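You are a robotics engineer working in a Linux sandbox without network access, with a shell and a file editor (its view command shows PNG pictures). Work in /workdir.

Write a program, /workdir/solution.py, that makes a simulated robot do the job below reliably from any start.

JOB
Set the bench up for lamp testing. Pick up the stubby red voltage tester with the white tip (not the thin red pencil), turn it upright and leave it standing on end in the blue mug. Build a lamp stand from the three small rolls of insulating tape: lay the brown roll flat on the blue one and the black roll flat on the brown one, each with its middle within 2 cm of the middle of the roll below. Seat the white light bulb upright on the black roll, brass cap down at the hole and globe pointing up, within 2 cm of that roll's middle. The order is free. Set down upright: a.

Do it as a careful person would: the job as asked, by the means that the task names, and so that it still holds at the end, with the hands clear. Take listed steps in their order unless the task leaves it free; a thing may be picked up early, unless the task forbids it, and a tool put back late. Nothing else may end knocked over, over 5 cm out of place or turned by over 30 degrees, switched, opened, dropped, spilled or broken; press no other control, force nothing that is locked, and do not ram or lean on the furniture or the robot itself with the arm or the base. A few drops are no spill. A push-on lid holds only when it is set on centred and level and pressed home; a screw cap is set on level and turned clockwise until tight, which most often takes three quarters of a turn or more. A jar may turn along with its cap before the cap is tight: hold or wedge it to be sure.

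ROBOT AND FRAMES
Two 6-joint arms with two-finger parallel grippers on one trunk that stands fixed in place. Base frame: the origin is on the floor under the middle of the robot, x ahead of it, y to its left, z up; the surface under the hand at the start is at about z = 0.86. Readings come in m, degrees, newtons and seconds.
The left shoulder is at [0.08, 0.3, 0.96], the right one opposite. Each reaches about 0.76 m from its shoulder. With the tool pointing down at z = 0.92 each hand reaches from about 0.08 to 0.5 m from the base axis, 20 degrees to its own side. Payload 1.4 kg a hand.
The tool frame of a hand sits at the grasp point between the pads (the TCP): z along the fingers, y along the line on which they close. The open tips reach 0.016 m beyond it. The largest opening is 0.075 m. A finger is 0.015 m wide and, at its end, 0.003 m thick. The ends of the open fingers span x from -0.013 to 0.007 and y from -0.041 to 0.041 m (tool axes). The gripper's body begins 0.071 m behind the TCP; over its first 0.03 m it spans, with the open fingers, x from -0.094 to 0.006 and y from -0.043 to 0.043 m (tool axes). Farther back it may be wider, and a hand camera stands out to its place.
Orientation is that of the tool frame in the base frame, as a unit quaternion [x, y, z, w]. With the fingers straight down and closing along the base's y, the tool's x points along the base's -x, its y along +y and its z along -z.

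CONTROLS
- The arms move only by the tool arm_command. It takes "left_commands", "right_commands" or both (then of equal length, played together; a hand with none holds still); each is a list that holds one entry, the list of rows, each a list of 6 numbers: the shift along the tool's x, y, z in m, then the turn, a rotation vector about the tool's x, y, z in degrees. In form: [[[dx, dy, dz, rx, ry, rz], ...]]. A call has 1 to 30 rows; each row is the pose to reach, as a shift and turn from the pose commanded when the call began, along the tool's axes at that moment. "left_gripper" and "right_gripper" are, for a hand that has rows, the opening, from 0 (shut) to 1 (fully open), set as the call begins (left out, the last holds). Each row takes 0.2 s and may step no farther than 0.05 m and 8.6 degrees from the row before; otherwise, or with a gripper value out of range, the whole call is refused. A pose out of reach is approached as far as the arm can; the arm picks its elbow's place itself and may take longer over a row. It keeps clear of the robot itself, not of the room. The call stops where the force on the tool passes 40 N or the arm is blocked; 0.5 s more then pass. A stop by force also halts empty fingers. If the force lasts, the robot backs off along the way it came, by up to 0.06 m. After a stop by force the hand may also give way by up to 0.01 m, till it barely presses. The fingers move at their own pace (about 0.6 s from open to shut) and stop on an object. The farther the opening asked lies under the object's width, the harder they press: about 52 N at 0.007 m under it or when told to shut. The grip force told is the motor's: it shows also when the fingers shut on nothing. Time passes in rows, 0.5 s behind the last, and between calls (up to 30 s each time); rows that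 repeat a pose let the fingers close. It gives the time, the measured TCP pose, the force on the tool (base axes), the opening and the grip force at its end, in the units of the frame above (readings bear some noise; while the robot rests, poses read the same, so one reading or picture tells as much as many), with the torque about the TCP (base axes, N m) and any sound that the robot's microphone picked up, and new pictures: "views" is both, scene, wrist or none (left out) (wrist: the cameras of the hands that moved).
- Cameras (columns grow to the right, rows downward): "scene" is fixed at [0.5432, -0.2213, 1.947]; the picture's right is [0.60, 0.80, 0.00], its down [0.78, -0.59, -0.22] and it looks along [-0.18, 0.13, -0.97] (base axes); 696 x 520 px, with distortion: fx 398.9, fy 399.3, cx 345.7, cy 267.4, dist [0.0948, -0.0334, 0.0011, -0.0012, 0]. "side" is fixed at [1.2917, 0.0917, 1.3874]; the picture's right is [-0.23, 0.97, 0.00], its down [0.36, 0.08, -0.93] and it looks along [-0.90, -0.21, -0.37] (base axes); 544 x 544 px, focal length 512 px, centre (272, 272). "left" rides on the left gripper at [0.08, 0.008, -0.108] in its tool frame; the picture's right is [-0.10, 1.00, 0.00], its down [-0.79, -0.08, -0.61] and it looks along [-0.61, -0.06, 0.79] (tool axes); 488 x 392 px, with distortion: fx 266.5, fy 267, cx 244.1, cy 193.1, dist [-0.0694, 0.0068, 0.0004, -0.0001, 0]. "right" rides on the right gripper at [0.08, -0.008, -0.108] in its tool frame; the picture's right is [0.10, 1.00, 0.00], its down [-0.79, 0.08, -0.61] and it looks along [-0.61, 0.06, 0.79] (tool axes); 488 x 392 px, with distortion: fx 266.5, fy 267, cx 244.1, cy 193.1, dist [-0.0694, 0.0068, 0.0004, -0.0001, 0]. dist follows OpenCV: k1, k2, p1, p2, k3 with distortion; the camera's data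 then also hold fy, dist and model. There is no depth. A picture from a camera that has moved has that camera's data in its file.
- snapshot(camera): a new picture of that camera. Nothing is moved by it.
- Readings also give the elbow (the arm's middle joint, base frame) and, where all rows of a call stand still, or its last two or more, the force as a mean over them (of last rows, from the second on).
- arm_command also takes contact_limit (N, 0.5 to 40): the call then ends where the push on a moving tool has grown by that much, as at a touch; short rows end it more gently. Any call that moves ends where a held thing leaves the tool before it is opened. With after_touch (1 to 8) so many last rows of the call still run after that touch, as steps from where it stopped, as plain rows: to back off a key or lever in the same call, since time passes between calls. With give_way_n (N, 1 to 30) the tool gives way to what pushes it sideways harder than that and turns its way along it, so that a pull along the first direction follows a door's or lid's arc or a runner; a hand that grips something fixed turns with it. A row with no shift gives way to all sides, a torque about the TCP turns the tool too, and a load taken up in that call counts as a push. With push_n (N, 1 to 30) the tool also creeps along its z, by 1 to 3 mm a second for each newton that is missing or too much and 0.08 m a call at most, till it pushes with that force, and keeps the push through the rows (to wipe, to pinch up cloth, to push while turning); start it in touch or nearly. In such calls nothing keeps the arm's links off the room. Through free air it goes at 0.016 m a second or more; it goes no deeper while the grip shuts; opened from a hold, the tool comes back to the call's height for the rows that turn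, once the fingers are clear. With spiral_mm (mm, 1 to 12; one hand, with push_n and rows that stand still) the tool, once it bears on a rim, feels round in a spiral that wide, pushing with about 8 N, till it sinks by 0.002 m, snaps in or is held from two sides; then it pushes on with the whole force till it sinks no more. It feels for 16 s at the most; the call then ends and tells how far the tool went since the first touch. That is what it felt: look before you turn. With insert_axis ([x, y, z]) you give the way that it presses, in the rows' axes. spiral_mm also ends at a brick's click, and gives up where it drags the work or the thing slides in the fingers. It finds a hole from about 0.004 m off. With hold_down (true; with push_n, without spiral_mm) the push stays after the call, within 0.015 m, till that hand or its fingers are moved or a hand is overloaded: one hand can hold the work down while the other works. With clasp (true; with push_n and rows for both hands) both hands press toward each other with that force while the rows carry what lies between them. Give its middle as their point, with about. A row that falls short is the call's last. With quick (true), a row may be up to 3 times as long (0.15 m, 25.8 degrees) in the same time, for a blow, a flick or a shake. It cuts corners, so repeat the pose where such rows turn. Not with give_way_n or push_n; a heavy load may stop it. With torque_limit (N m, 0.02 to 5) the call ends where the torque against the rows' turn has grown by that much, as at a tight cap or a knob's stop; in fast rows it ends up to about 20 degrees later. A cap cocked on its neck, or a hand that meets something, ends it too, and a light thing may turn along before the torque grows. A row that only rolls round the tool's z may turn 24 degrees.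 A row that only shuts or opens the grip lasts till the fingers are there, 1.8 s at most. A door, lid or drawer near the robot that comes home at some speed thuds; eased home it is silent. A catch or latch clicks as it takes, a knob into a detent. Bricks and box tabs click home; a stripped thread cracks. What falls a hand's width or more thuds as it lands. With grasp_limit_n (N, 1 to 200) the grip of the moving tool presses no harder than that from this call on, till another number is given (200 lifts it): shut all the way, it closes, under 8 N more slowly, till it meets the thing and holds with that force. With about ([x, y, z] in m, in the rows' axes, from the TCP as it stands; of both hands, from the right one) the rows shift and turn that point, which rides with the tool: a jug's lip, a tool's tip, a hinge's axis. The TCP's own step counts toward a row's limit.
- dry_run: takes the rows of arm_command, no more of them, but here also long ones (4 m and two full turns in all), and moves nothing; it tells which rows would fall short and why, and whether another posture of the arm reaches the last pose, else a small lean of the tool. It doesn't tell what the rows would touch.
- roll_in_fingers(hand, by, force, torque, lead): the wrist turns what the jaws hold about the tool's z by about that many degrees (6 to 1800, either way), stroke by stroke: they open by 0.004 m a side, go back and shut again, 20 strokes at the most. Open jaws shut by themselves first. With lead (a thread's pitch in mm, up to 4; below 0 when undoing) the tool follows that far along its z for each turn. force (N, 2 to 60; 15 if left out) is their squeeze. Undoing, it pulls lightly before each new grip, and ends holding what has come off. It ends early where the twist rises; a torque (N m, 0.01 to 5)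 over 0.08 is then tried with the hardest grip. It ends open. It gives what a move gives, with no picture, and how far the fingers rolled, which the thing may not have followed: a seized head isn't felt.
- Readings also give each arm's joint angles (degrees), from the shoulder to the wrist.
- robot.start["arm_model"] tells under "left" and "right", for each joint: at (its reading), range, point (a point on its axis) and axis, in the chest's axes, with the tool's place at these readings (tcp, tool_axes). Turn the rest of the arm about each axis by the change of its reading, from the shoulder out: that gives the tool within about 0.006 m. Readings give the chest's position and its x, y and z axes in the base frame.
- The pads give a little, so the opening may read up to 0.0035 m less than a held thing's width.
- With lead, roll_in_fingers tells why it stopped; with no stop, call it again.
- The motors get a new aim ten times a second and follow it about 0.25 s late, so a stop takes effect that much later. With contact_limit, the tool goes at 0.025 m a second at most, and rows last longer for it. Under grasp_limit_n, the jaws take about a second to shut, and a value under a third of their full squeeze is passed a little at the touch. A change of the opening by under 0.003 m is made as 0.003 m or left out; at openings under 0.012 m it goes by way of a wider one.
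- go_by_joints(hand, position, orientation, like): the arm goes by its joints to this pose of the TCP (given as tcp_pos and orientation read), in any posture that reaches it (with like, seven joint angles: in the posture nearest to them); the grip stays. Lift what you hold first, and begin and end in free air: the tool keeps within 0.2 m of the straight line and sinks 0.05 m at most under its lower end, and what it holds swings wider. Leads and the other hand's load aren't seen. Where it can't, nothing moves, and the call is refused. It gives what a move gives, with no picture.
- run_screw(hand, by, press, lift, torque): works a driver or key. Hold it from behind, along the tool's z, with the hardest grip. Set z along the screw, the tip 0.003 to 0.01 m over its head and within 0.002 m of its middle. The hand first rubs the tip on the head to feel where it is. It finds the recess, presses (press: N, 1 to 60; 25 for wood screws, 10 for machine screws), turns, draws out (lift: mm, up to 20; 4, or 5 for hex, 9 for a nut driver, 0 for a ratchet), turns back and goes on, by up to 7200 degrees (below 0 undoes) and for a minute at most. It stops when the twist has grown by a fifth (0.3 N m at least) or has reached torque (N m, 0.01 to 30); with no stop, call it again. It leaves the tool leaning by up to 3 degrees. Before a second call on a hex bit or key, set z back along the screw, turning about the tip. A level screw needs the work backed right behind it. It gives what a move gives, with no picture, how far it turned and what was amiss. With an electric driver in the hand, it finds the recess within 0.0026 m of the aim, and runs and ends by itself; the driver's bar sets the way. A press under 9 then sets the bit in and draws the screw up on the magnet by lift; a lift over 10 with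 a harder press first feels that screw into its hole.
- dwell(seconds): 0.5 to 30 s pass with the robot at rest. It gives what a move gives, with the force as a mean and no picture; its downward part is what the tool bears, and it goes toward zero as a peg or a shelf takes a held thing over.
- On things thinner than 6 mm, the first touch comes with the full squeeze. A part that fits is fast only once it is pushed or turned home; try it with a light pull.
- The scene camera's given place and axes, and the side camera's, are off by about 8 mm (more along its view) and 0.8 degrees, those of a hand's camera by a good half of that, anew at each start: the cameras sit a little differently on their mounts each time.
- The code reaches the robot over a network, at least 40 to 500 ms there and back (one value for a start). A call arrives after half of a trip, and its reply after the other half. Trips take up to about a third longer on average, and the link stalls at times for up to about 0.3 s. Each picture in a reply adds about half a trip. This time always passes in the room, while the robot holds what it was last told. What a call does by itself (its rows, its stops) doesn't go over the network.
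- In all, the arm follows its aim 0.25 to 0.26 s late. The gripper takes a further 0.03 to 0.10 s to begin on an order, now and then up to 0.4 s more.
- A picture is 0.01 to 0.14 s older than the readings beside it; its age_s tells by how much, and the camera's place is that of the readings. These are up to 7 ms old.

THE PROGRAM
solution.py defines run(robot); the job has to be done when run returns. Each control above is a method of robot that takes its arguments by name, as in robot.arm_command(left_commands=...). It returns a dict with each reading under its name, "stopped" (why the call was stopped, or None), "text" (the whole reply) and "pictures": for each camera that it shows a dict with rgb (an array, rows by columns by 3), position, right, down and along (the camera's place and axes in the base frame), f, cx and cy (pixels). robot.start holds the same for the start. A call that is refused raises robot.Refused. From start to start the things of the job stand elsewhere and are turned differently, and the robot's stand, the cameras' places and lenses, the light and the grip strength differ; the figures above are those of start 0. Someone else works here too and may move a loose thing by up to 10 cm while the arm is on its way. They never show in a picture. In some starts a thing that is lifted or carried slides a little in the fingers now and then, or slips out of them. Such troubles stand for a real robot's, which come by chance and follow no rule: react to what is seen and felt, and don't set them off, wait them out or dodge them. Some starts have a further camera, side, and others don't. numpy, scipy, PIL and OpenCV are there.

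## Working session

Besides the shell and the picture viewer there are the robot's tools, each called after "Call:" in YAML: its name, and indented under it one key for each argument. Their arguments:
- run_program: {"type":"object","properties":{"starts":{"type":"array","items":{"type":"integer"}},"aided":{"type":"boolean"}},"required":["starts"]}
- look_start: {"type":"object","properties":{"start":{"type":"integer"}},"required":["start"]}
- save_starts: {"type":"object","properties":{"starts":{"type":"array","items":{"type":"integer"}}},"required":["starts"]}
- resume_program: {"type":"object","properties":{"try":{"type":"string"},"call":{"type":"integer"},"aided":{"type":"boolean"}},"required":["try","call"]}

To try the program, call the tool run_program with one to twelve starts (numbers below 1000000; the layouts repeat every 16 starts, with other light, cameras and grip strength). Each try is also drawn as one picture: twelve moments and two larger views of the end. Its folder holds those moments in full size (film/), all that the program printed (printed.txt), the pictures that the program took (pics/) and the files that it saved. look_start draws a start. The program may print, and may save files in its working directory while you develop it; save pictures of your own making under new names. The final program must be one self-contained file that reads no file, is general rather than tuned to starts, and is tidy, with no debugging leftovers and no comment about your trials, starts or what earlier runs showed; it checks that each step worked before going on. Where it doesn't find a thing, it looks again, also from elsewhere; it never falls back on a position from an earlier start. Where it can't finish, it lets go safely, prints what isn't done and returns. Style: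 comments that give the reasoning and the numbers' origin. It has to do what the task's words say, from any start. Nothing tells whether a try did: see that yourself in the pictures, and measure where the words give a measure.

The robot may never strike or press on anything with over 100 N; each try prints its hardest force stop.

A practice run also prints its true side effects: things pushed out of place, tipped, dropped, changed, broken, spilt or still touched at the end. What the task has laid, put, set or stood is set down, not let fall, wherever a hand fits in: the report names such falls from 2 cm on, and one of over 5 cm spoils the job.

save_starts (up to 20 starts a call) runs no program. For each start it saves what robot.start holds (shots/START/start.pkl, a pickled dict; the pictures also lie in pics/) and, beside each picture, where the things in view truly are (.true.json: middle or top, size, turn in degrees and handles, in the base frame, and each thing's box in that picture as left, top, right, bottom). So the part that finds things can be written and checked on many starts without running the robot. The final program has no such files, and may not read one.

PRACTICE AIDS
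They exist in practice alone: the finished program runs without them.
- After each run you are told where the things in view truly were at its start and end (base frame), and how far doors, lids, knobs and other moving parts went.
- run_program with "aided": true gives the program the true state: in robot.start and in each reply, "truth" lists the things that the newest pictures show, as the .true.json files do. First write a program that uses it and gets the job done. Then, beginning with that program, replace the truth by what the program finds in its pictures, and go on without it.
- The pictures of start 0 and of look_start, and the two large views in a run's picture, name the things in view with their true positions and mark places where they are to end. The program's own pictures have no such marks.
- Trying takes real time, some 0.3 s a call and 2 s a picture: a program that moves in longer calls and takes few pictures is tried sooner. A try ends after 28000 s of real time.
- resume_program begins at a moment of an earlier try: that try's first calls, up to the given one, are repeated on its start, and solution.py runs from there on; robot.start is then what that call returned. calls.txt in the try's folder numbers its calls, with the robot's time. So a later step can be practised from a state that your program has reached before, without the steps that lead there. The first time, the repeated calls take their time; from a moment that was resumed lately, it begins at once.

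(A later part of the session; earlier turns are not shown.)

View /workdir/runs/006_start2/dbg0.jpg

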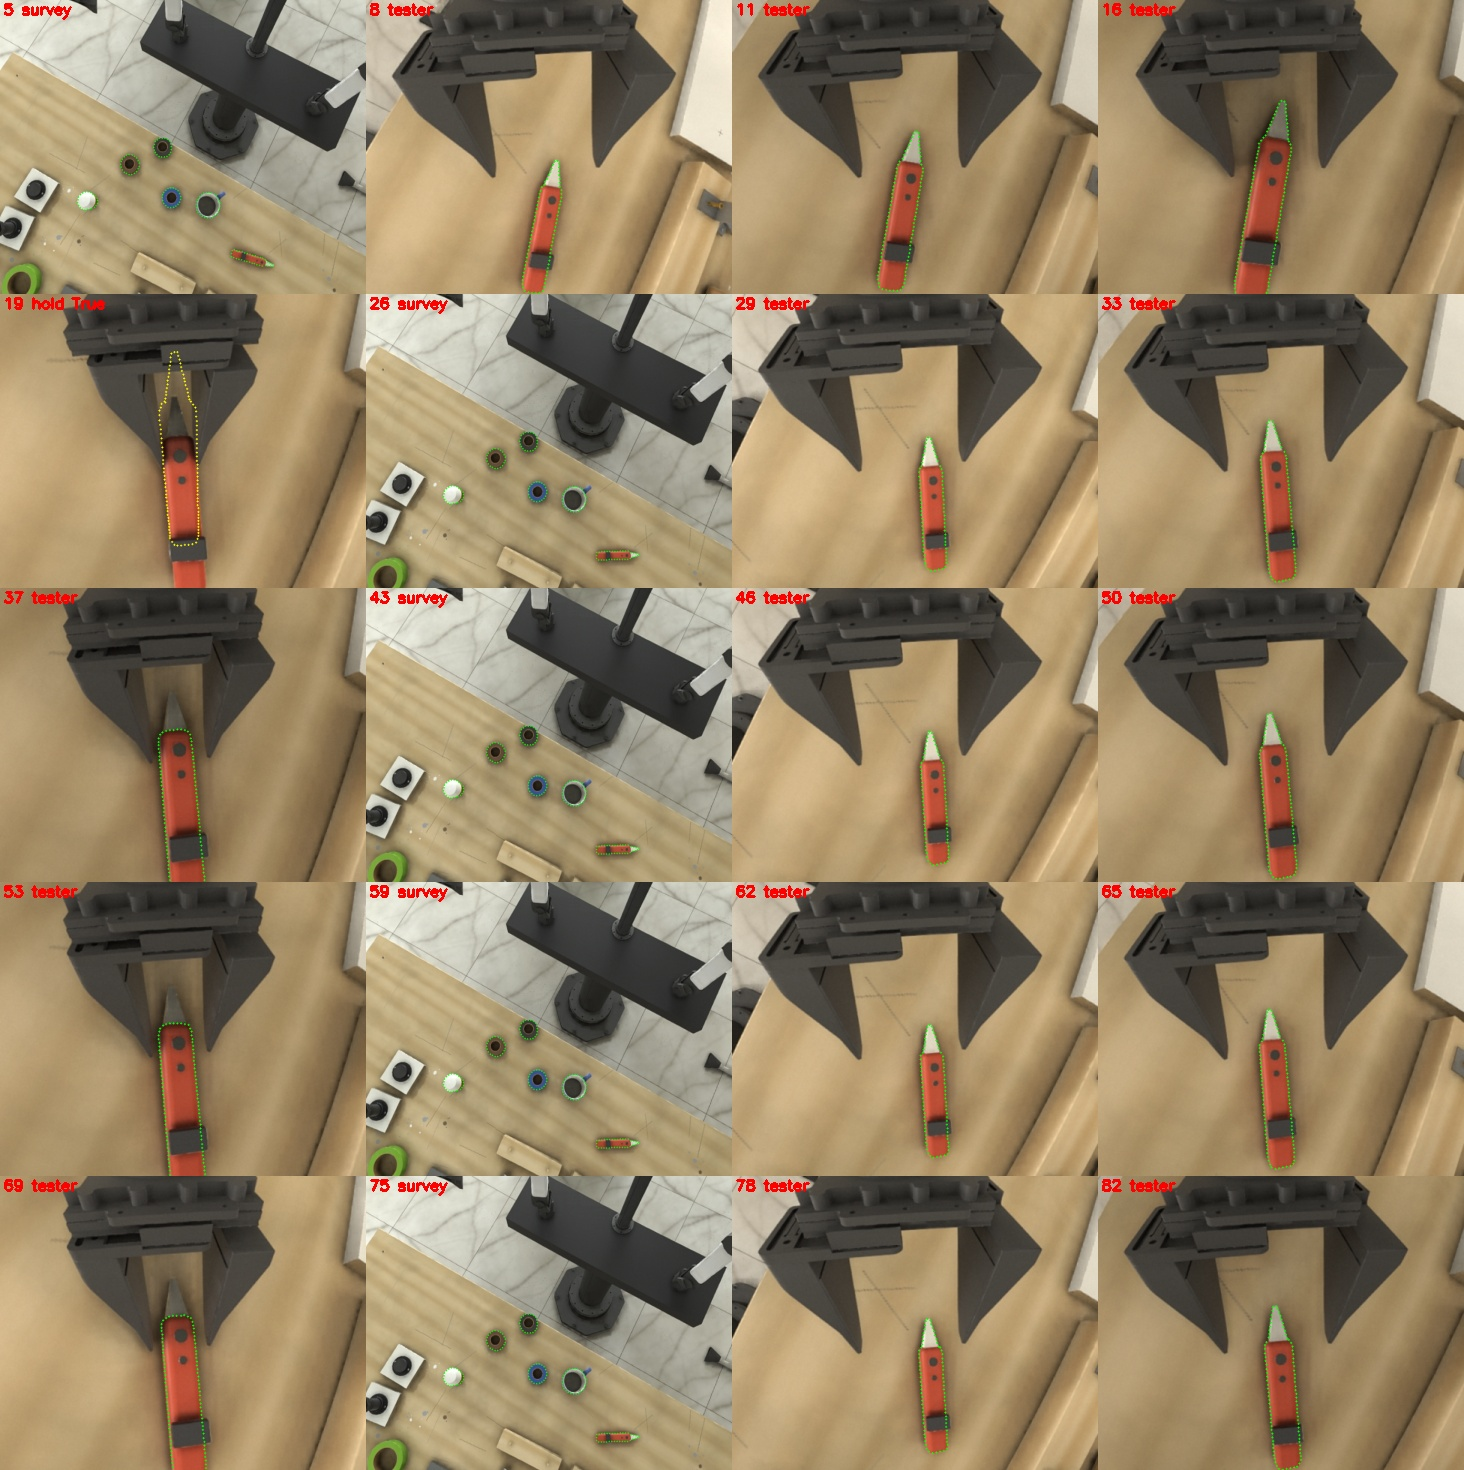

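```bash
cd /workdir/runs/006_start2 && grep -v "settle\|travel" log.txt | cut -c1-200 | awk '/===== brown/{f=1} f' | head -75
```

```text
[130 316] ===== brown roll
[130 316] plan right brown roll ('cost 1.0', array([45. ,  0.5, -0.5]), 'stop', None)
[132 326] look brown roll moved 0.8 at [ 596.7 -212.8  860. ] rel [37.2 -9.9 84.6] shift [-0.9  9.1  4.6] twist [-0.5 -0.5  0.3] scores  bro:0.98 blu:0.56 bla:0.08 bul:0.74
[132 326] plan right brown roll ('cost 1.0', array([45. ,  0.8, -0.8]), 'stop', None)
[136 331] look brown roll moved 0.5 at [ 596.8 -213.3  860. ] rel [12.3 -1.2 60.5] shift [-1.5 10.9  4.6] twist [-0.7 -0.5  0.4] scores  bro:0.83 blu:0.19 bla:0.00 mug:0.00 bul:0.54
[140 337] look brown roll moved 0.2 at [ 597.1 -213.2  860. ] rel [10.3  0.8 17.3] shift [-3.3 10.5  5.8] twist [-0.5 -3.5  0.4] scores  bro:0.32 WIDE-bro:0.32 blu:0.20 bla:0.00 mug:0.00 bul:0.16
[141 339]       TRUTH roll of [0.594, -0.223, 0.87] yaw -50.0 tilt 0 [0.86, 0.879]
[141 339]   grip 0.0 -> 66.5 N 22.8 F [-0.8, 0.7, 2.0]
[142 340]       TRUTH roll of [0.594, -0.224, 0.881] yaw -50.0 tilt 2 [0.87, 0.892]
[143 341] hold brown roll False pad in thing [ 1.1  0.2 17.5] lean 48.3 side -0.0 w 66.5
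[144 341] survey 0.14 ['blu', 'bla', 'mug', 'bul', 'tes'] 
[145 346]       TRUTH roll of [0.618, -0.028, 0.913] yaw -40.0 tilt 1 [0.903, 0.924]
[146 347] hold brown roll False pad in thing [ 1.1  0.2 17.5] lean 48.3 side -0.0 w 66.5
[146 347] look blue roll moved 0.0 at [621.7 -15.9 860. ] rel [40.6  1.  46.7] shift [-3.1 10.4  1.8] twist [-0.8 -1.8  0.4] scores  blu:0.86 bla:0.00 mug:0.51 bul:0.00
[147 348]       TRUTH roll of [0.615, -0.03, 0.893] yaw -40.0 tilt 1 [0.883, 0.903]
[149 351]       TRUTH roll of [0.622, -0.026, 0.924] yaw -40.0 tilt 1 [0.914, 0.935]
[150 353]       TRUTH roll of [0.619, -0.027, 0.906] yaw -40.0 tilt 1 [0.897, 0.916]
[151 354] hold brown roll False pad in thing [ 1.1  0.2 17.5] lean 48.3 side -0.0 w 66.5
[151 354] look blue roll moved 0.2 at [621.5 -15.9 860. ] rel [36.6  0.3 40.6] shift [-2.4 10.4  1.1] twist [-0.9 -1.2  0.4] scores  blu:0.84 bla:0.00 mug:0.51 bul:0.00
[152 356]       TRUTH roll of [0.618, -0.028, 0.894] yaw -40.0 tilt 1 [0.884, 0.904]
[154 359]       TRUTH roll of [0.619, -0.027, 0.89] yaw -40.0 tilt 1 [0.88, 0.9]
[155 361]       TRUTH roll of [0.617, -0.028, 0.888] yaw -40.0 tilt 0 [0.879, 0.898]
[155 361]   grip 0.075 -> 75.0 N 0.0 F [2.1, 0.6, 0.4]
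[158 365] inspect brown roll off [-2.6 -1.2 19. ] tilt 0.0 scores  bro:0.64 blu:0.48
[158 365] ===== black roll
[158 365] plan right black roll ('cost 1.1', array([45. , -1.1,  1.1]), 'stop', None)
[160 369] look black roll moved 0.5 at [ 482.4 -133.6  860. ] rel [29.5 -3.2 77.6] shift [-3.  11.7  4.1] twist [-0.8 -1.2  0.4] scores  bla:0.86 bro:0.20
[160 369] plan right black roll ('cost 1.1', array([45. , -1.1,  1.1]), 'stop', None)
[163 373] look black roll moved 0.1 at [ 482.4 -133.6  860. ] rel [11.2 -0.9 60.6] shift [-2.7 11.9  4.4] twist [-0.8 -1.1  0.4] scores  bla:0.41 WIDE-bla:0.41 bro:0.17
[166 377] look black roll moved None at [ 482.4 -133.6  860. ] rel [ 9.7 -0.7 16.2] shift [-2.7 11.9  4.4] twist [-0.8 -1.1  0.4] scores  bla:0.22 WIDE-bla:0.21
[167 379]       TRUTH roll of [0.481, -0.144, 0.87] yaw -7.0 tilt 0 [0.86, 0.879]
[167 379]   grip 0.0 -> 66.6 N 23.4 F [-3.9, -1.4, 0.1]
[168 381]       TRUTH roll of [0.482, -0.144, 0.889] yaw -7.0 tilt 1 [0.878, 0.9]
[169 382] hold black roll False pad in thing [ 2.4  0.9 16.4] lean 44.9 side -0.0 w 66.6
[170 382] survey 0.14 ['bro', 'mug', 'bul', 'tes'] 
[171 387]       TRUTH roll of [0.617, -0.033, 0.925] yaw 2.0 tilt 1 [0.914, 0.935]
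[172 388] hold black roll False pad in thing [ 2.4  0.9 16.4] lean 44.9 side -0.0 w 66.6
[172 388] look brown roll moved 0.5 at [618.8 -16.6 879. ] rel [34.1  4.2 43.3] shift [-2.   9.8  1.3] twist [-1.  -1.   0.4] scores  bro:0.32 WIDE-bro:0.30 mug:0.56 bul:0.00
[175 391]       TRUTH roll of [0.616, -0.028, 0.926] yaw 2.0 tilt 1 [0.916, 0.936]
[176 392] hold black roll False pad in thing [ 2.4  0.9 16.4] lean 44.9 side -0.0 w 66.6
[176 392] look brown roll moved 0.0 at [618.8 -16.6 879. ] rel [35.3 -0.5 43.7] shift [-2.   9.9  1.5] twist [-1.  -1.   0.4] scores  bro:0.36 WIDE-bro:0.39 mug:0.59 bul:0.00
[177 394]       TRUTH roll of [0.616, -0.028, 0.917] yaw 2.0 tilt 1 [0.906, 0.927]
[178 395]       TRUTH roll of [0.618, -0.027, 0.908] yaw 2.0 tilt 0 [0.898, 0.917]
[179 397]   grip 0.075 -> 75.0 N 0.1 F [0.2, -0.9, -0.3]
[182 401] RECOVER <run_path>.Trouble: the black roll is not where it was set down
[183 403]   grip 0.075 -> 75.0 N 0.1 F [0.4, 0.4, 0.2]
[187 414] survey None ['bla', 'mug', 'bul', 'tes']  WIDE-blu:0.00 WIDE-bro:0.00 blu[621.5 -15.9 860. ] bro[618.8 -16.6 879. ] bla[618.8 -16.6 898. ] mug[583.9 111.2 860. ] bul[ 774.9 -270.5  860. ] te
[187 414] ===== bulb
[187 414] plan right bulb ('cost 1.2', array([65. , -2.2,  1. ]), 'stop', None)
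[189 422] look bulb moved 0.5 at [ 775.4 -270.5  860. ] rel [ 35.8   3.5 195.8] shift [-2.7  9.9  3.5] twist [-0.9 -1.   0.4] scores  bul:0.93 bla:0.00
[189 422] plan right bulb ('cost 1.3', array([65. , -2.2,  1. ]), 'stop', None)
[193 428] look bulb moved 0.5 at [ 775.2 -270.   860. ] rel [58.1  2.7 92.5] shift [-2.2  8.4  4.1] twist [-0.8 -0.7  0.3] scores  bul:0.61 bla:0.00 mug:0.00
[195 430] look bulb moved 0.2 at [ 775.  -269.9  860. ] rel [56.3  1.  91.9] shift [-1.7  8.2  3.9] twist [-0.8 -0.5  0.3] scores  bul:0.64 bla:0.00 mug:0.00
[198 435] look bulb moved 1.1 at [ 776.1 -269.9  860. ] rel [52.5 -0.1 38.7] shift [-8.4  8.3  4. ] twist [-1.  -0.3  0.3] scores  bul:0.57 bla:0.00 mug:0.00
[200 438] look bulb moved 0.3 at [ 775.9 -270.1  860. ] rel [57.7 -0.9 30.3] shift [-6.7  9.2  3.6] twist [-1.2 -0.5  0.3] scores  bul:0.49 bla:0.00 mug:0.00
[201 440]       TRUTH lamp ma [0.772, -0.279, 0.907] yaw -3.0 tilt 1 [0.86, 0.954]
[201 440]   grip 0.0 -> 56.4 N 11.5 F [-7.3, -0.5, 1.4]
[202 442]       TRUTH lamp ma [0.77, -0.279, 0.911] yaw -3.0 tilt 1 [0.864, 0.959]
[203 443] hold bulb True pad in thing [ 0.1  0.  64.7] lean 71.5 side 0.5 w 56.4
[204 443] survey 0.14 ['bla', 'mug', 'tes'] 
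[205 448]       TRUTH lamp ma [0.619, -0.116, 0.942] yaw 19.0 tilt 4 [0.894, 0.991]
[206 449] hold bulb True pad in thing [ 0.1 -0.3 64.5] lean 66.9 side 1.4 w 56.4
[206 449] look black roll moved None at [618.8 -16.6 898. ] rel [47.4 79.9 55.2] shift [-6.7  9.2  3.6] twist [-1.2 -0.5  0.3] scores  bla:0.00 WIDE-bla:0.05
[207 449] survey 0.2 ['bla', 'mug', 'tes'] 
[208 451]       TRUTH lamp ma [0.616, -0.116, 0.945] yaw 19.0 tilt 0 [0.898, 0.991]
[209 452] hold bulb True pad in thing [ 2.4 -0.  63.9] lean 66.7 side 0.7 w 56.4
[209 452] look black roll moved None at [618.8 -16.6 898. ] rel [45.2 79.1 61.4] shift [-6.7  9.2  3.6] twist [-1.2 -0.5  0.3] scores  bla:0.08 WIDE-bla:0.14
[210 452] survey 0.2 ['bla', 'mug', 'tes'] 
[211 455]       TRUTH lamp ma [0.618, -0.115, 0.949] yaw 19.0 tilt 0 [0.902, 0.996]
[212 456] hold bulb True pad in thing [ 2.4 -0.1 63.9] lean 66.8 side 0.7 w 56.4
[212 456] look black roll moved None at [618.8 -16.6 898. ] rel [49.4 78.8 61.2] shift [-6.7  9.2  3.6] twist [-1.2 -0.5  0.3] scores  bla:0.10 WIDE-bla:0.18
[213 456] survey 0.2 ['bla', 'mug', 'tes'] 
[215 459] hold bulb True pad in thing [ 2.6 -0.  63.9] lean 66.5 side 0.7 w 56.4
[215 459] look black roll moved None at [618.8 -16.6 898. ] rel [49.8 78.7 61.1] shift [-6.7  9.2  3.6] twist [-1.2 -0.5  0.3] scores  bla:0.11 WIDE-bla:0.15
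[216 459] survey 0.2 ['bla', 'mug', 'tes'] 
```

View /workdir/runs/006_start2/dbg2.jpg

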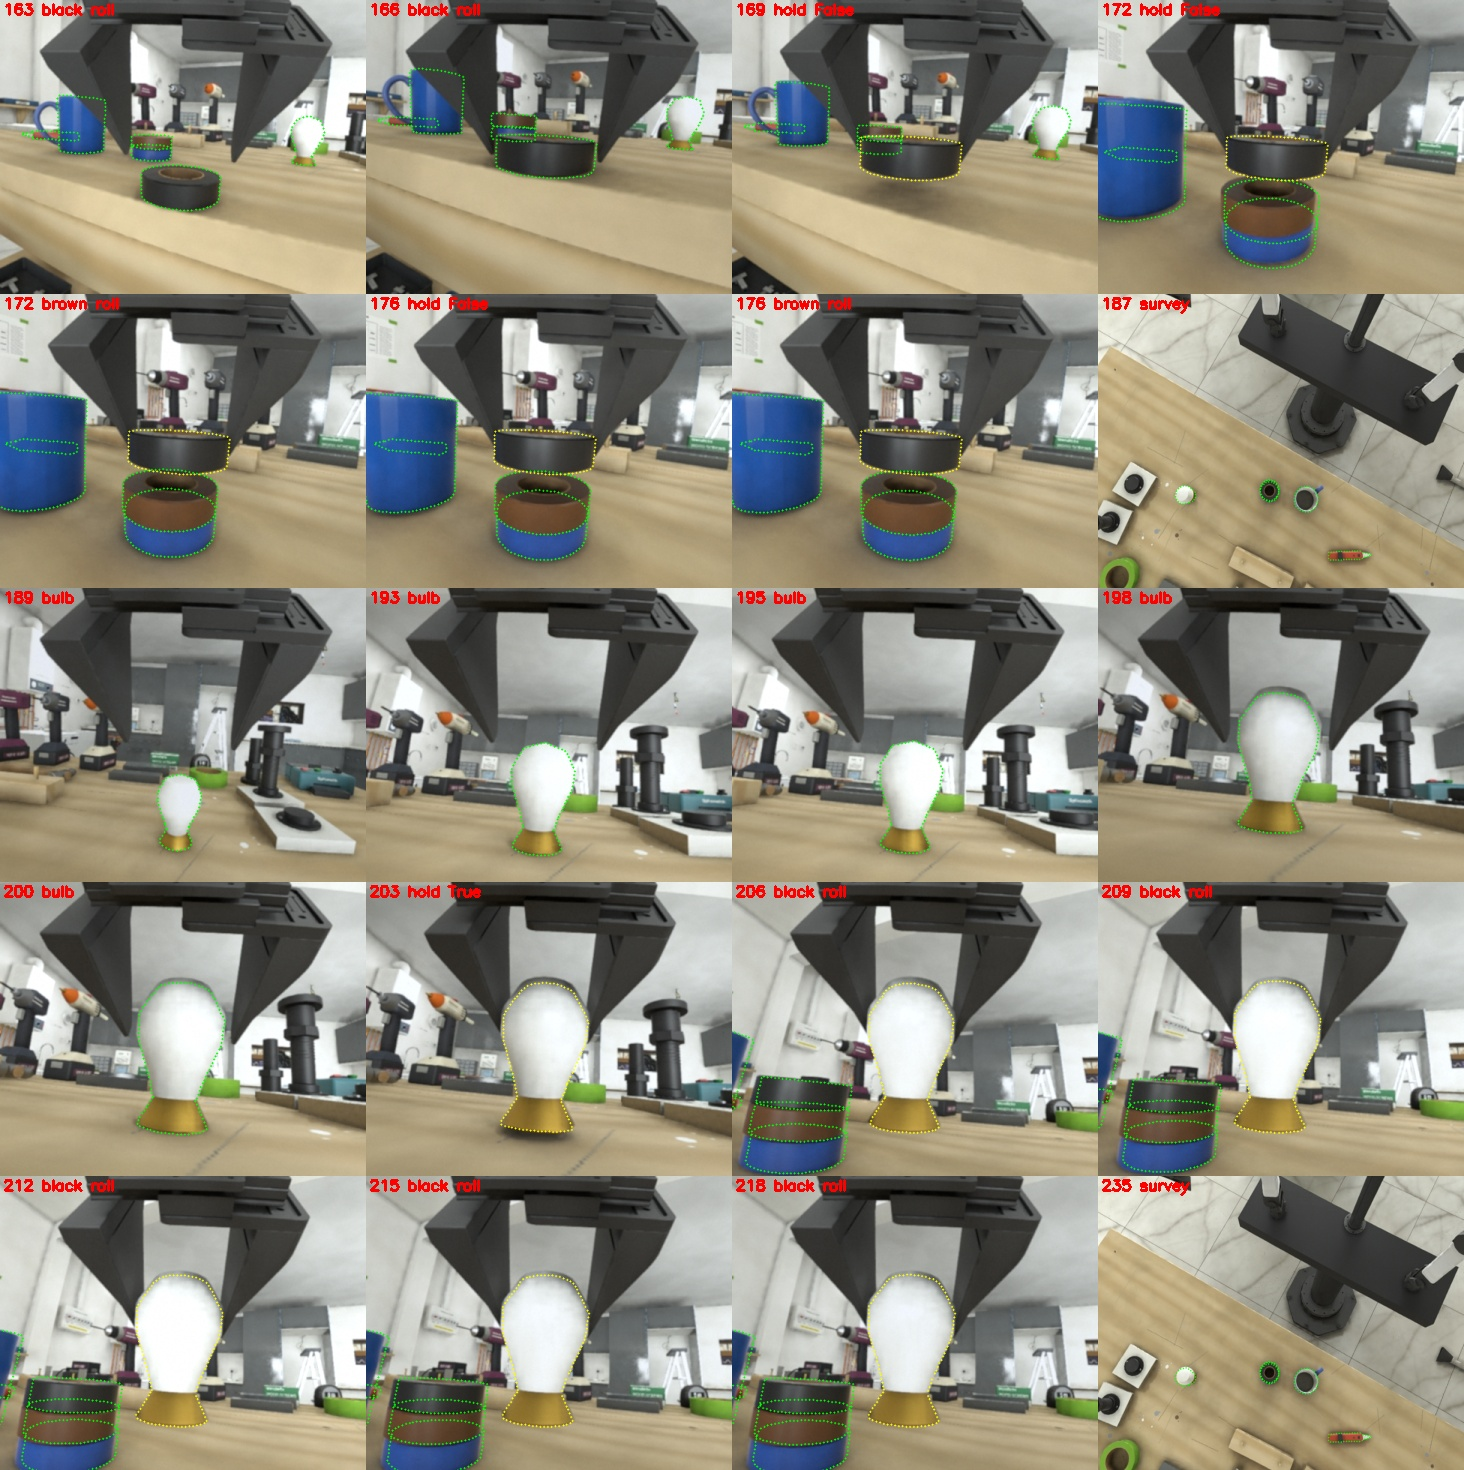

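```bash
cd /workdir/runs/006_start14 && grep -v "settle\|travel" log.txt | cut -c1-200 | sed -n 7,26p; echo ...; grep -v "settle\|travel" log.txt | cut -c1-200 | grep -B22 -m1 "===== brown" | head -24; cd ../006_start9; echo START9;  grep -v "settle\|travel" log.txt | cut -c1-200 | sed -n 7,62p
```

```text
[5 11] survey None ['blu', 'bro', 'bla', 'mug', 'bul', 'tes']  WIDE-blu:0.95 WIDE-bro:0.98 WIDE-bla:0.86 WIDE-mug:0.79 WIDE-bul:0.91 WIDE-tes:0.74 blu[ 490.7 -151.9  860. ] bro[ 596.4 -222.   860. ] b
[5 11] mounts (array([-7.3,  2.3,  1.3]), 0.73) (array([-4.2,  0.4,  5.9]), 0.69)
[5 11] ===== tester
[5 11] plan left tester ('cost 5.3', array([  12.9,  -22.1, -109.7]), 'stop', None)
[8 26] look tester moved 1.2 at [608.1 160.1 870. ] rel [ 34.8  23.7 106.3] shift [19.3  5.1 -7.4] twist [2.6 1.6 0.1] scores  tes:0.85 bla:0.00 mug:0.05
[8 26] plan left tester ('cost 3.8', array([   8.9,  -23.5, -111.4]), 'stop', None)
[12 31] look tester moved 1.0 at [610.3 161.  870. ] rel [66.5 22.2 91.4] shift [17.6  2.3 -4.5] twist [2.8 1.6 0.1] scores  tes:0.83 bla:0.00 mug:0.00
[13 32]   grip 0.06588190451025207 -> 66.0 N 0.0 F [2.3, 0.8, 2.2]
[15 35] look tester moved 0.1 at [610.6 160.9 870. ] rel [88.1 26.  49.8] shift [16.9  2.6 -5.4] twist [2.6 1.5 0.1] scores  tes:0.43 WIDE-tes:0.42 bla:0.00 mug:0.00
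[16 39]       TRUTH voltage [0.598, 0.223, 0.87] yaw 105.0 tilt 0 [0.86, 0.88]
[16 39]   grip 0.0 -> 23.1 N 40.0 F [-2.5, -1.4, -0.3]
[17 41]       TRUTH voltage [0.599, 0.223, 0.903] yaw 105.0 tilt 0 [0.893, 0.913]
[18 42] hold tester False pad in thing [  4.4   0.  103.4] lean 64.9 side 0.0 w 23.1
[19 42] survey 0.14 ['blu', 'bro', 'bla', 'mug', 'bul'] 
[20 47]       TRUTH voltage [0.545, 0.22, 1.005] yaw -8.0 tilt 71 [0.931, 1.079]
[21 48] hold tester False pad in thing [  4.4   0.  103.4] lean 64.9 side 0.0 w 23.1
[21 48] look mug moved 3.8 at [651.6  85.7 860. ] rel [  36.8 -121.5  211.9] shift [14.   4.6 -4.6] twist [2.8 1.7 0. ] scores  mug:0.80 bla:0.00
[22 52]       TRUTH voltage [0.65, 0.079, 1.04] yaw -19.0 tilt 87 [0.964, 1.115]
[24 53] survey 0.14 ['blu', 'bro', 'bla', 'bul']  WIDE-mug:0.60
[25 56]       TRUTH voltage [0.65, 0.079, 0.943] yaw -19.0 tilt 86 [0.867, 1.018]
...
[51 125] look tester moved None at [ 385.9 -367.9  870. ] rel [26.8 17.5 77.4] shift [0. 0. 0.] twist [0. 0. 0.] scores  tes:0.00 WIDE-tes:0.00
[51 125] RECOVER <run_path>.Trouble: the tester is not where it was
[52 127]   grip 0.075 -> 75.0 N 0.1 F [0.6, -0.1, 2.0]
[55 134] survey None ['blu', 'bro', 'bla', 'mug', 'bul', 'tes']  WIDE-mug:0.53 WIDE-tes:0.55 blu[ 490.7 -151.9  860. ] bro[ 596.4 -222.   860. ] bla[456.5 -50.9 860. ] mug[650.9  86.  860. ] bul[ 721.
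[55 134] ===== tester
[55 134] plan right tester ('cost 2.6', array([-2.3,  4.4, 62.7]), 'stop', None)
[57 143] look tester moved None at [ 385.9 -367.9  870. ] rel [26.4 17.6 76.7] shift [0. 0. 0.] twist [0. 0. 0.] scores  tes:0.00 WIDE-tes:0.00
[57 143] RECOVER <run_path>.Trouble: the tester is not where it was
[58 145]   grip 0.075 -> 75.0 N 0.0 F [-0.8, -0.4, 2.4]
[61 152] survey None ['blu', 'bro', 'bla', 'mug', 'bul', 'tes']  WIDE-mug:0.52 WIDE-tes:0.54 blu[ 490.7 -151.9  860. ] bro[ 596.4 -222.   860. ] bla[456.5 -50.9 860. ] mug[650.9  86.  860. ] bul[ 721.
[61 152] ===== tester
[61 152] plan right tester ('cost 2.6', array([-2.3,  4.4, 62.7]), 'stop', None)
[63 162] look tester moved None at [ 385.9 -367.9  870. ] rel [24.1 18.2 75.7] shift [0. 0. 0.] twist [0. 0. 0.] scores  tes:0.00 WIDE-tes:0.00
[63 162] RECOVER <run_path>.Trouble: the tester is not where it was
[64 163]   grip 0.075 -> 75.0 N 0.1 F [-0.2, -1.7, 2.5]
[67 171] survey None ['blu', 'bro', 'bla', 'mug', 'bul', 'tes']  WIDE-mug:0.51 WIDE-tes:0.54 blu[ 490.7 -151.9  860. ] bro[ 596.4 -222.   860. ] bla[456.5 -50.9 860. ] mug[650.9  86.  860. ] bul[ 721.
[67 171] ===== tester
[67 171] plan right tester ('cost 2.6', array([-2.3,  4.4, 62.7]), 'stop', None)
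[69 180] look tester moved None at [ 385.9 -367.9  870. ] rel [25.2 16.1 77. ] shift [0. 0. 0.] twist [0. 0. 0.] scores  tes:0.00 WIDE-tes:0.00
[69 180] RECOVER <run_path>.Trouble: the tester is not where it was
[70 182]   grip 0.075 -> 75.0 N 0.0 F [-1.1, -0.3, 0.2]
[73 189] survey None ['blu', 'bro', 'bla', 'mug', 'bul', 'tes']  WIDE-mug:0.52 WIDE-tes:0.56 blu[ 490.7 -151.9  860. ] bro[ 596.4 -222.   860. ] bla[456.5 -50.9 860. ] mug[650.9  86.  860. ] bul[ 721.
[73 189] ===== brown roll
START9
[5 12] survey None ['blu', 'bro', 'bla', 'mug', 'bul', 'tes']  WIDE-blu:0.98 WIDE-bro:0.96 WIDE-bla:0.93 WIDE-mug:0.69 WIDE-bul:0.86 WIDE-tes:0.84 blu[ 474.3 -134.9  860. ] bro[ 408.7 -240.9  860. ] b
[5 12] mounts (array([ 5.9, -2.8, -4.1]), 0.74) (array([-0.9, -4.1, -4.8]), 0.68)
[5 12] ===== tester
[5 12] plan left tester ('cost 6.2', array([ 13.8,   6. , -23.2]), 'stop', (array([463.4, 179.6, 870. ]), -120))
[7 24] look tester moved 0.6 at [577.1 144.8 870. ] rel [-120.7   -5.2   93.3] shift [-1.9  8.8 -3.7] twist [ 0.2  2.8 -1.1] scores  tes:0.60 blu:0.00 bla:0.87 mug:0.00
[7 24] plan left tester ('cost 6.0', array([  9. ,   4.3, -25.1]), 'stop', (array([462.8, 179.8, 870. ]), -120))
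[11 31] look tester moved 1.4 at [578.3 143.9 870. ] rel [-126.1   -2.    67.7] shift [-1.3  8.7 -2.4] twist [ 0.5  2.5 -0.8] scores  tes:0.51 blu:0.00 bla:0.84 mug:0.00
[12 33]   grip 0.040000000000000015 -> 39.9 N 0.1 F [-1.4, 1.2, -0.1]
[16 38] look tester moved 0.3 at [578.3 144.5 870. ] rel [-104.5    2.8   29.5] shift [-1.4  7.1 -1.9] twist [ 0.4  2.9 -0.8] scores  tes:0.44 WIDE-tes:0.45 blu:0.00 bro:0.00 bla:0.49 mug:0.00
[17 42]   grip 0.0 -> 23.4 N 44.0 F [-1.6, 0.6, 2.8]
[18 43]       TRUTH voltage [0.502, 0.135, 0.889] yaw -176.0 tilt 1 [0.878, 0.9]
[19 44] hold tester True pad in thing [  4.    0.1 102.9] lean 80.3 side -1.5 w 23.4
[20 44] survey 0.14 ['blu', 'bro', 'bla', 'mug', 'bul'] 
[21 48]       TRUTH voltage [0.46, 0.173, 0.879] yaw -122.0 tilt 2 [0.868, 0.891]
[23 51]       TRUTH voltage [0.461, 0.176, 0.885] yaw -121.0 tilt 2 [0.873, 0.896]
[24 52] hold tester True pad in thing [  3.9   0.1 102.9] lean 80.3 side -1.3 w 23.4
[25 54]       TRUTH voltage [0.463, 0.176, 0.881] yaw -121.0 tilt 1 [0.869, 0.892]
[26 55]       TRUTH voltage [0.464, 0.176, 0.871] yaw -121.0 tilt 1 [0.86, 0.883]
[27 57]       TRUTH voltage [0.467, 0.177, 0.87] yaw -121.0 tilt 0 [0.86, 0.88]
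[29 60]   grip 0.0484 -> 48.3 N 0.1 F [1.6, -1.0, 2.9]
[30 62] ===== tester
[30 62] plan left tester ('cost 2.4', array([ 2.5, 14.8, 99.8]), 'stop', None)
[31 64]   grip 0.075 -> 75.0 N 0.1 F [0.7, 0.1, -2.0]
[34 73] look tester moved 1.2 at [499.9 243.  870. ] rel [ 62.8 -13.2  88.5] shift [ 0.2 10.6 -6.7] twist [ 0.2  3.3 -0.8] scores  tes:0.81 bla:0.00 mug:0.44
[34 73] plan left tester ('cost 2.4', array([  2.6,  14.8, 100. ]), 'stop', None)
[37 78] look tester moved 0.4 at [500.  243.4 870. ] rel [76.5 -2.  74.5] shift [ 0.2  9.1 -3. ] twist [ 0.   3.3 -0.8] scores  tes:0.81 blu:0.00 bla:0.00 mug:0.00
[38 80]   grip 0.04 -> 39.9 N 0.0 F [-4.2, 2.4, -1.4]
[41 84] look tester moved 0.4 at [500.1 242.9 870. ] rel [95.   0.5 34.9] shift [ 1.4 11.  -2.8] twist [-0.1  3.4 -0.8] scores  tes:0.57 WIDE-tes:0.56 blu:0.00 bla:0.00 mug:0.00
[42 88]   grip 0.0 -> 23.4 N 44.2 F [1.6, -0.4, 1.7]
[43 89]       TRUTH voltage [0.464, 0.179, 0.887] yaw -122.0 tilt 1 [0.876, 0.897]
[44 90]       TRUTH voltage [0.464, 0.178, 0.887] yaw -122.0 tilt 1 [0.877, 0.897]
[44 90] hold tester True pad in thing [  3.2  -0.3 101.3] lean 74.8 side -0.3 w 23.4
[45 90] survey 0.14 ['blu', 'bro', 'bla', 'mug', 'bul'] 
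[46 96]       TRUTH voltage [0.502, 0.01, 1.008] yaw -38.0 tilt 53 [0.943, 1.074]
[47 96] hold tester False pad in thing [  3.2  -0.3 101.3] lean 74.8 side -0.3 w 23.4
[47 96] look mug moved 1.9 at [646.1  14.8 860. ] rel [ 21.9  91.7 202.4] shift [  1.5  11.1 -12.4] twist [ 0.4  3.5 -1. ] scores  mug:0.83 blu:0.97 bla:0.00
[48 101]       TRUTH voltage [0.658, 0.002, 1.019] yaw -40.0 tilt 80 [0.943, 1.095]
[50 104]       TRUTH voltage [0.658, 0.004, 1.061] yaw -45.0 tilt 83 [0.985, 1.137]
[51 106]       TRUTH voltage [0.659, 0.003, 1.021] yaw -40.0 tilt 81 [0.945, 1.097]
[52 106] survey 0.14 ['blu', 'bro', 'bla', 'bul']  WIDE-mug:0.39
[53 110]       TRUTH voltage [0.66, 0.005, 0.943] yaw -42.0 tilt 82 [0.867, 1.019]
[55 114]       TRUTH voltage [0.659, 0.005, 0.953] yaw -41.0 tilt 81 [0.877, 1.029]
[56 115] hold tester False pad in thing [  3.2  -0.3 101.3] lean 74.8 side -0.3 w 23.4
[56 115] look mug moved 135.6 at [730.5 -91.3 844.2] rel [ 84.4 -50.2 170.7] shift [  1.5  11.1 -12.4] twist [ 0.6  3.5 -1. ] scores  mug:0.39 WIDE-mug:0.50 blu:0.00 bro:0.00 bla:0.00
[57 118]       TRUTH voltage [0.659, 0.005, 1.059] yaw -43.0 tilt 83 [0.983, 1.135]
[57 118] RECOVER <run_path>.Trouble: the tester cannot be set down as it is held
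[58 119]       TRUTH voltage [0.657, 0.006, 1.096] yaw -56.0 tilt 86 [1.02, 1.172]
[59 124]       TRUTH voltage [0.466, 0.174, 0.894] yaw -121.0 tilt 1 [0.883, 0.906]
[61 126] hold tester True pad in thing [  3.2  -0.2 101.3] lean 75.4 side -0.2 w 23.4
[65 132]       TRUTH voltage [0.468, 0.173, 0.879] yaw -121.0 tilt 1 [0.867, 0.89]
[67 134]   grip 0.0484 -> 48.3 N 0.2 F [-2.0, 0.6, -0.3]
[69 138]   grip 0.075 -> 75.0 N 0.2 F [1.7, -2.0, -1.5]
[73 149] survey None ['blu', 'bro', 'bla', 'mug', 'bul', 'tes']  WIDE-mug:0.69 blu[ 474.3 -134.9  860. ] bro[ 408.7 -240.9  860. ] bla[426.6   4.2 860. ] mug[647.2  13.1 860. ] bul[ 528.4 -306.8  860.
[73 149] ===== tester
[73 149] plan left tester ('cost 2.5', array([  2.7,  14.8, 100.3]), 'stop', None)
[76 160] look tester moved 0.1 at [499.6 243.1 870. ] rel [ 61.5 -21.6 108.9] shift [ 1.4 11.2 -6.7] twist [ 0.5  3.6 -1. ] scores  tes:0.85 bla:0.16 mug:0.55
```

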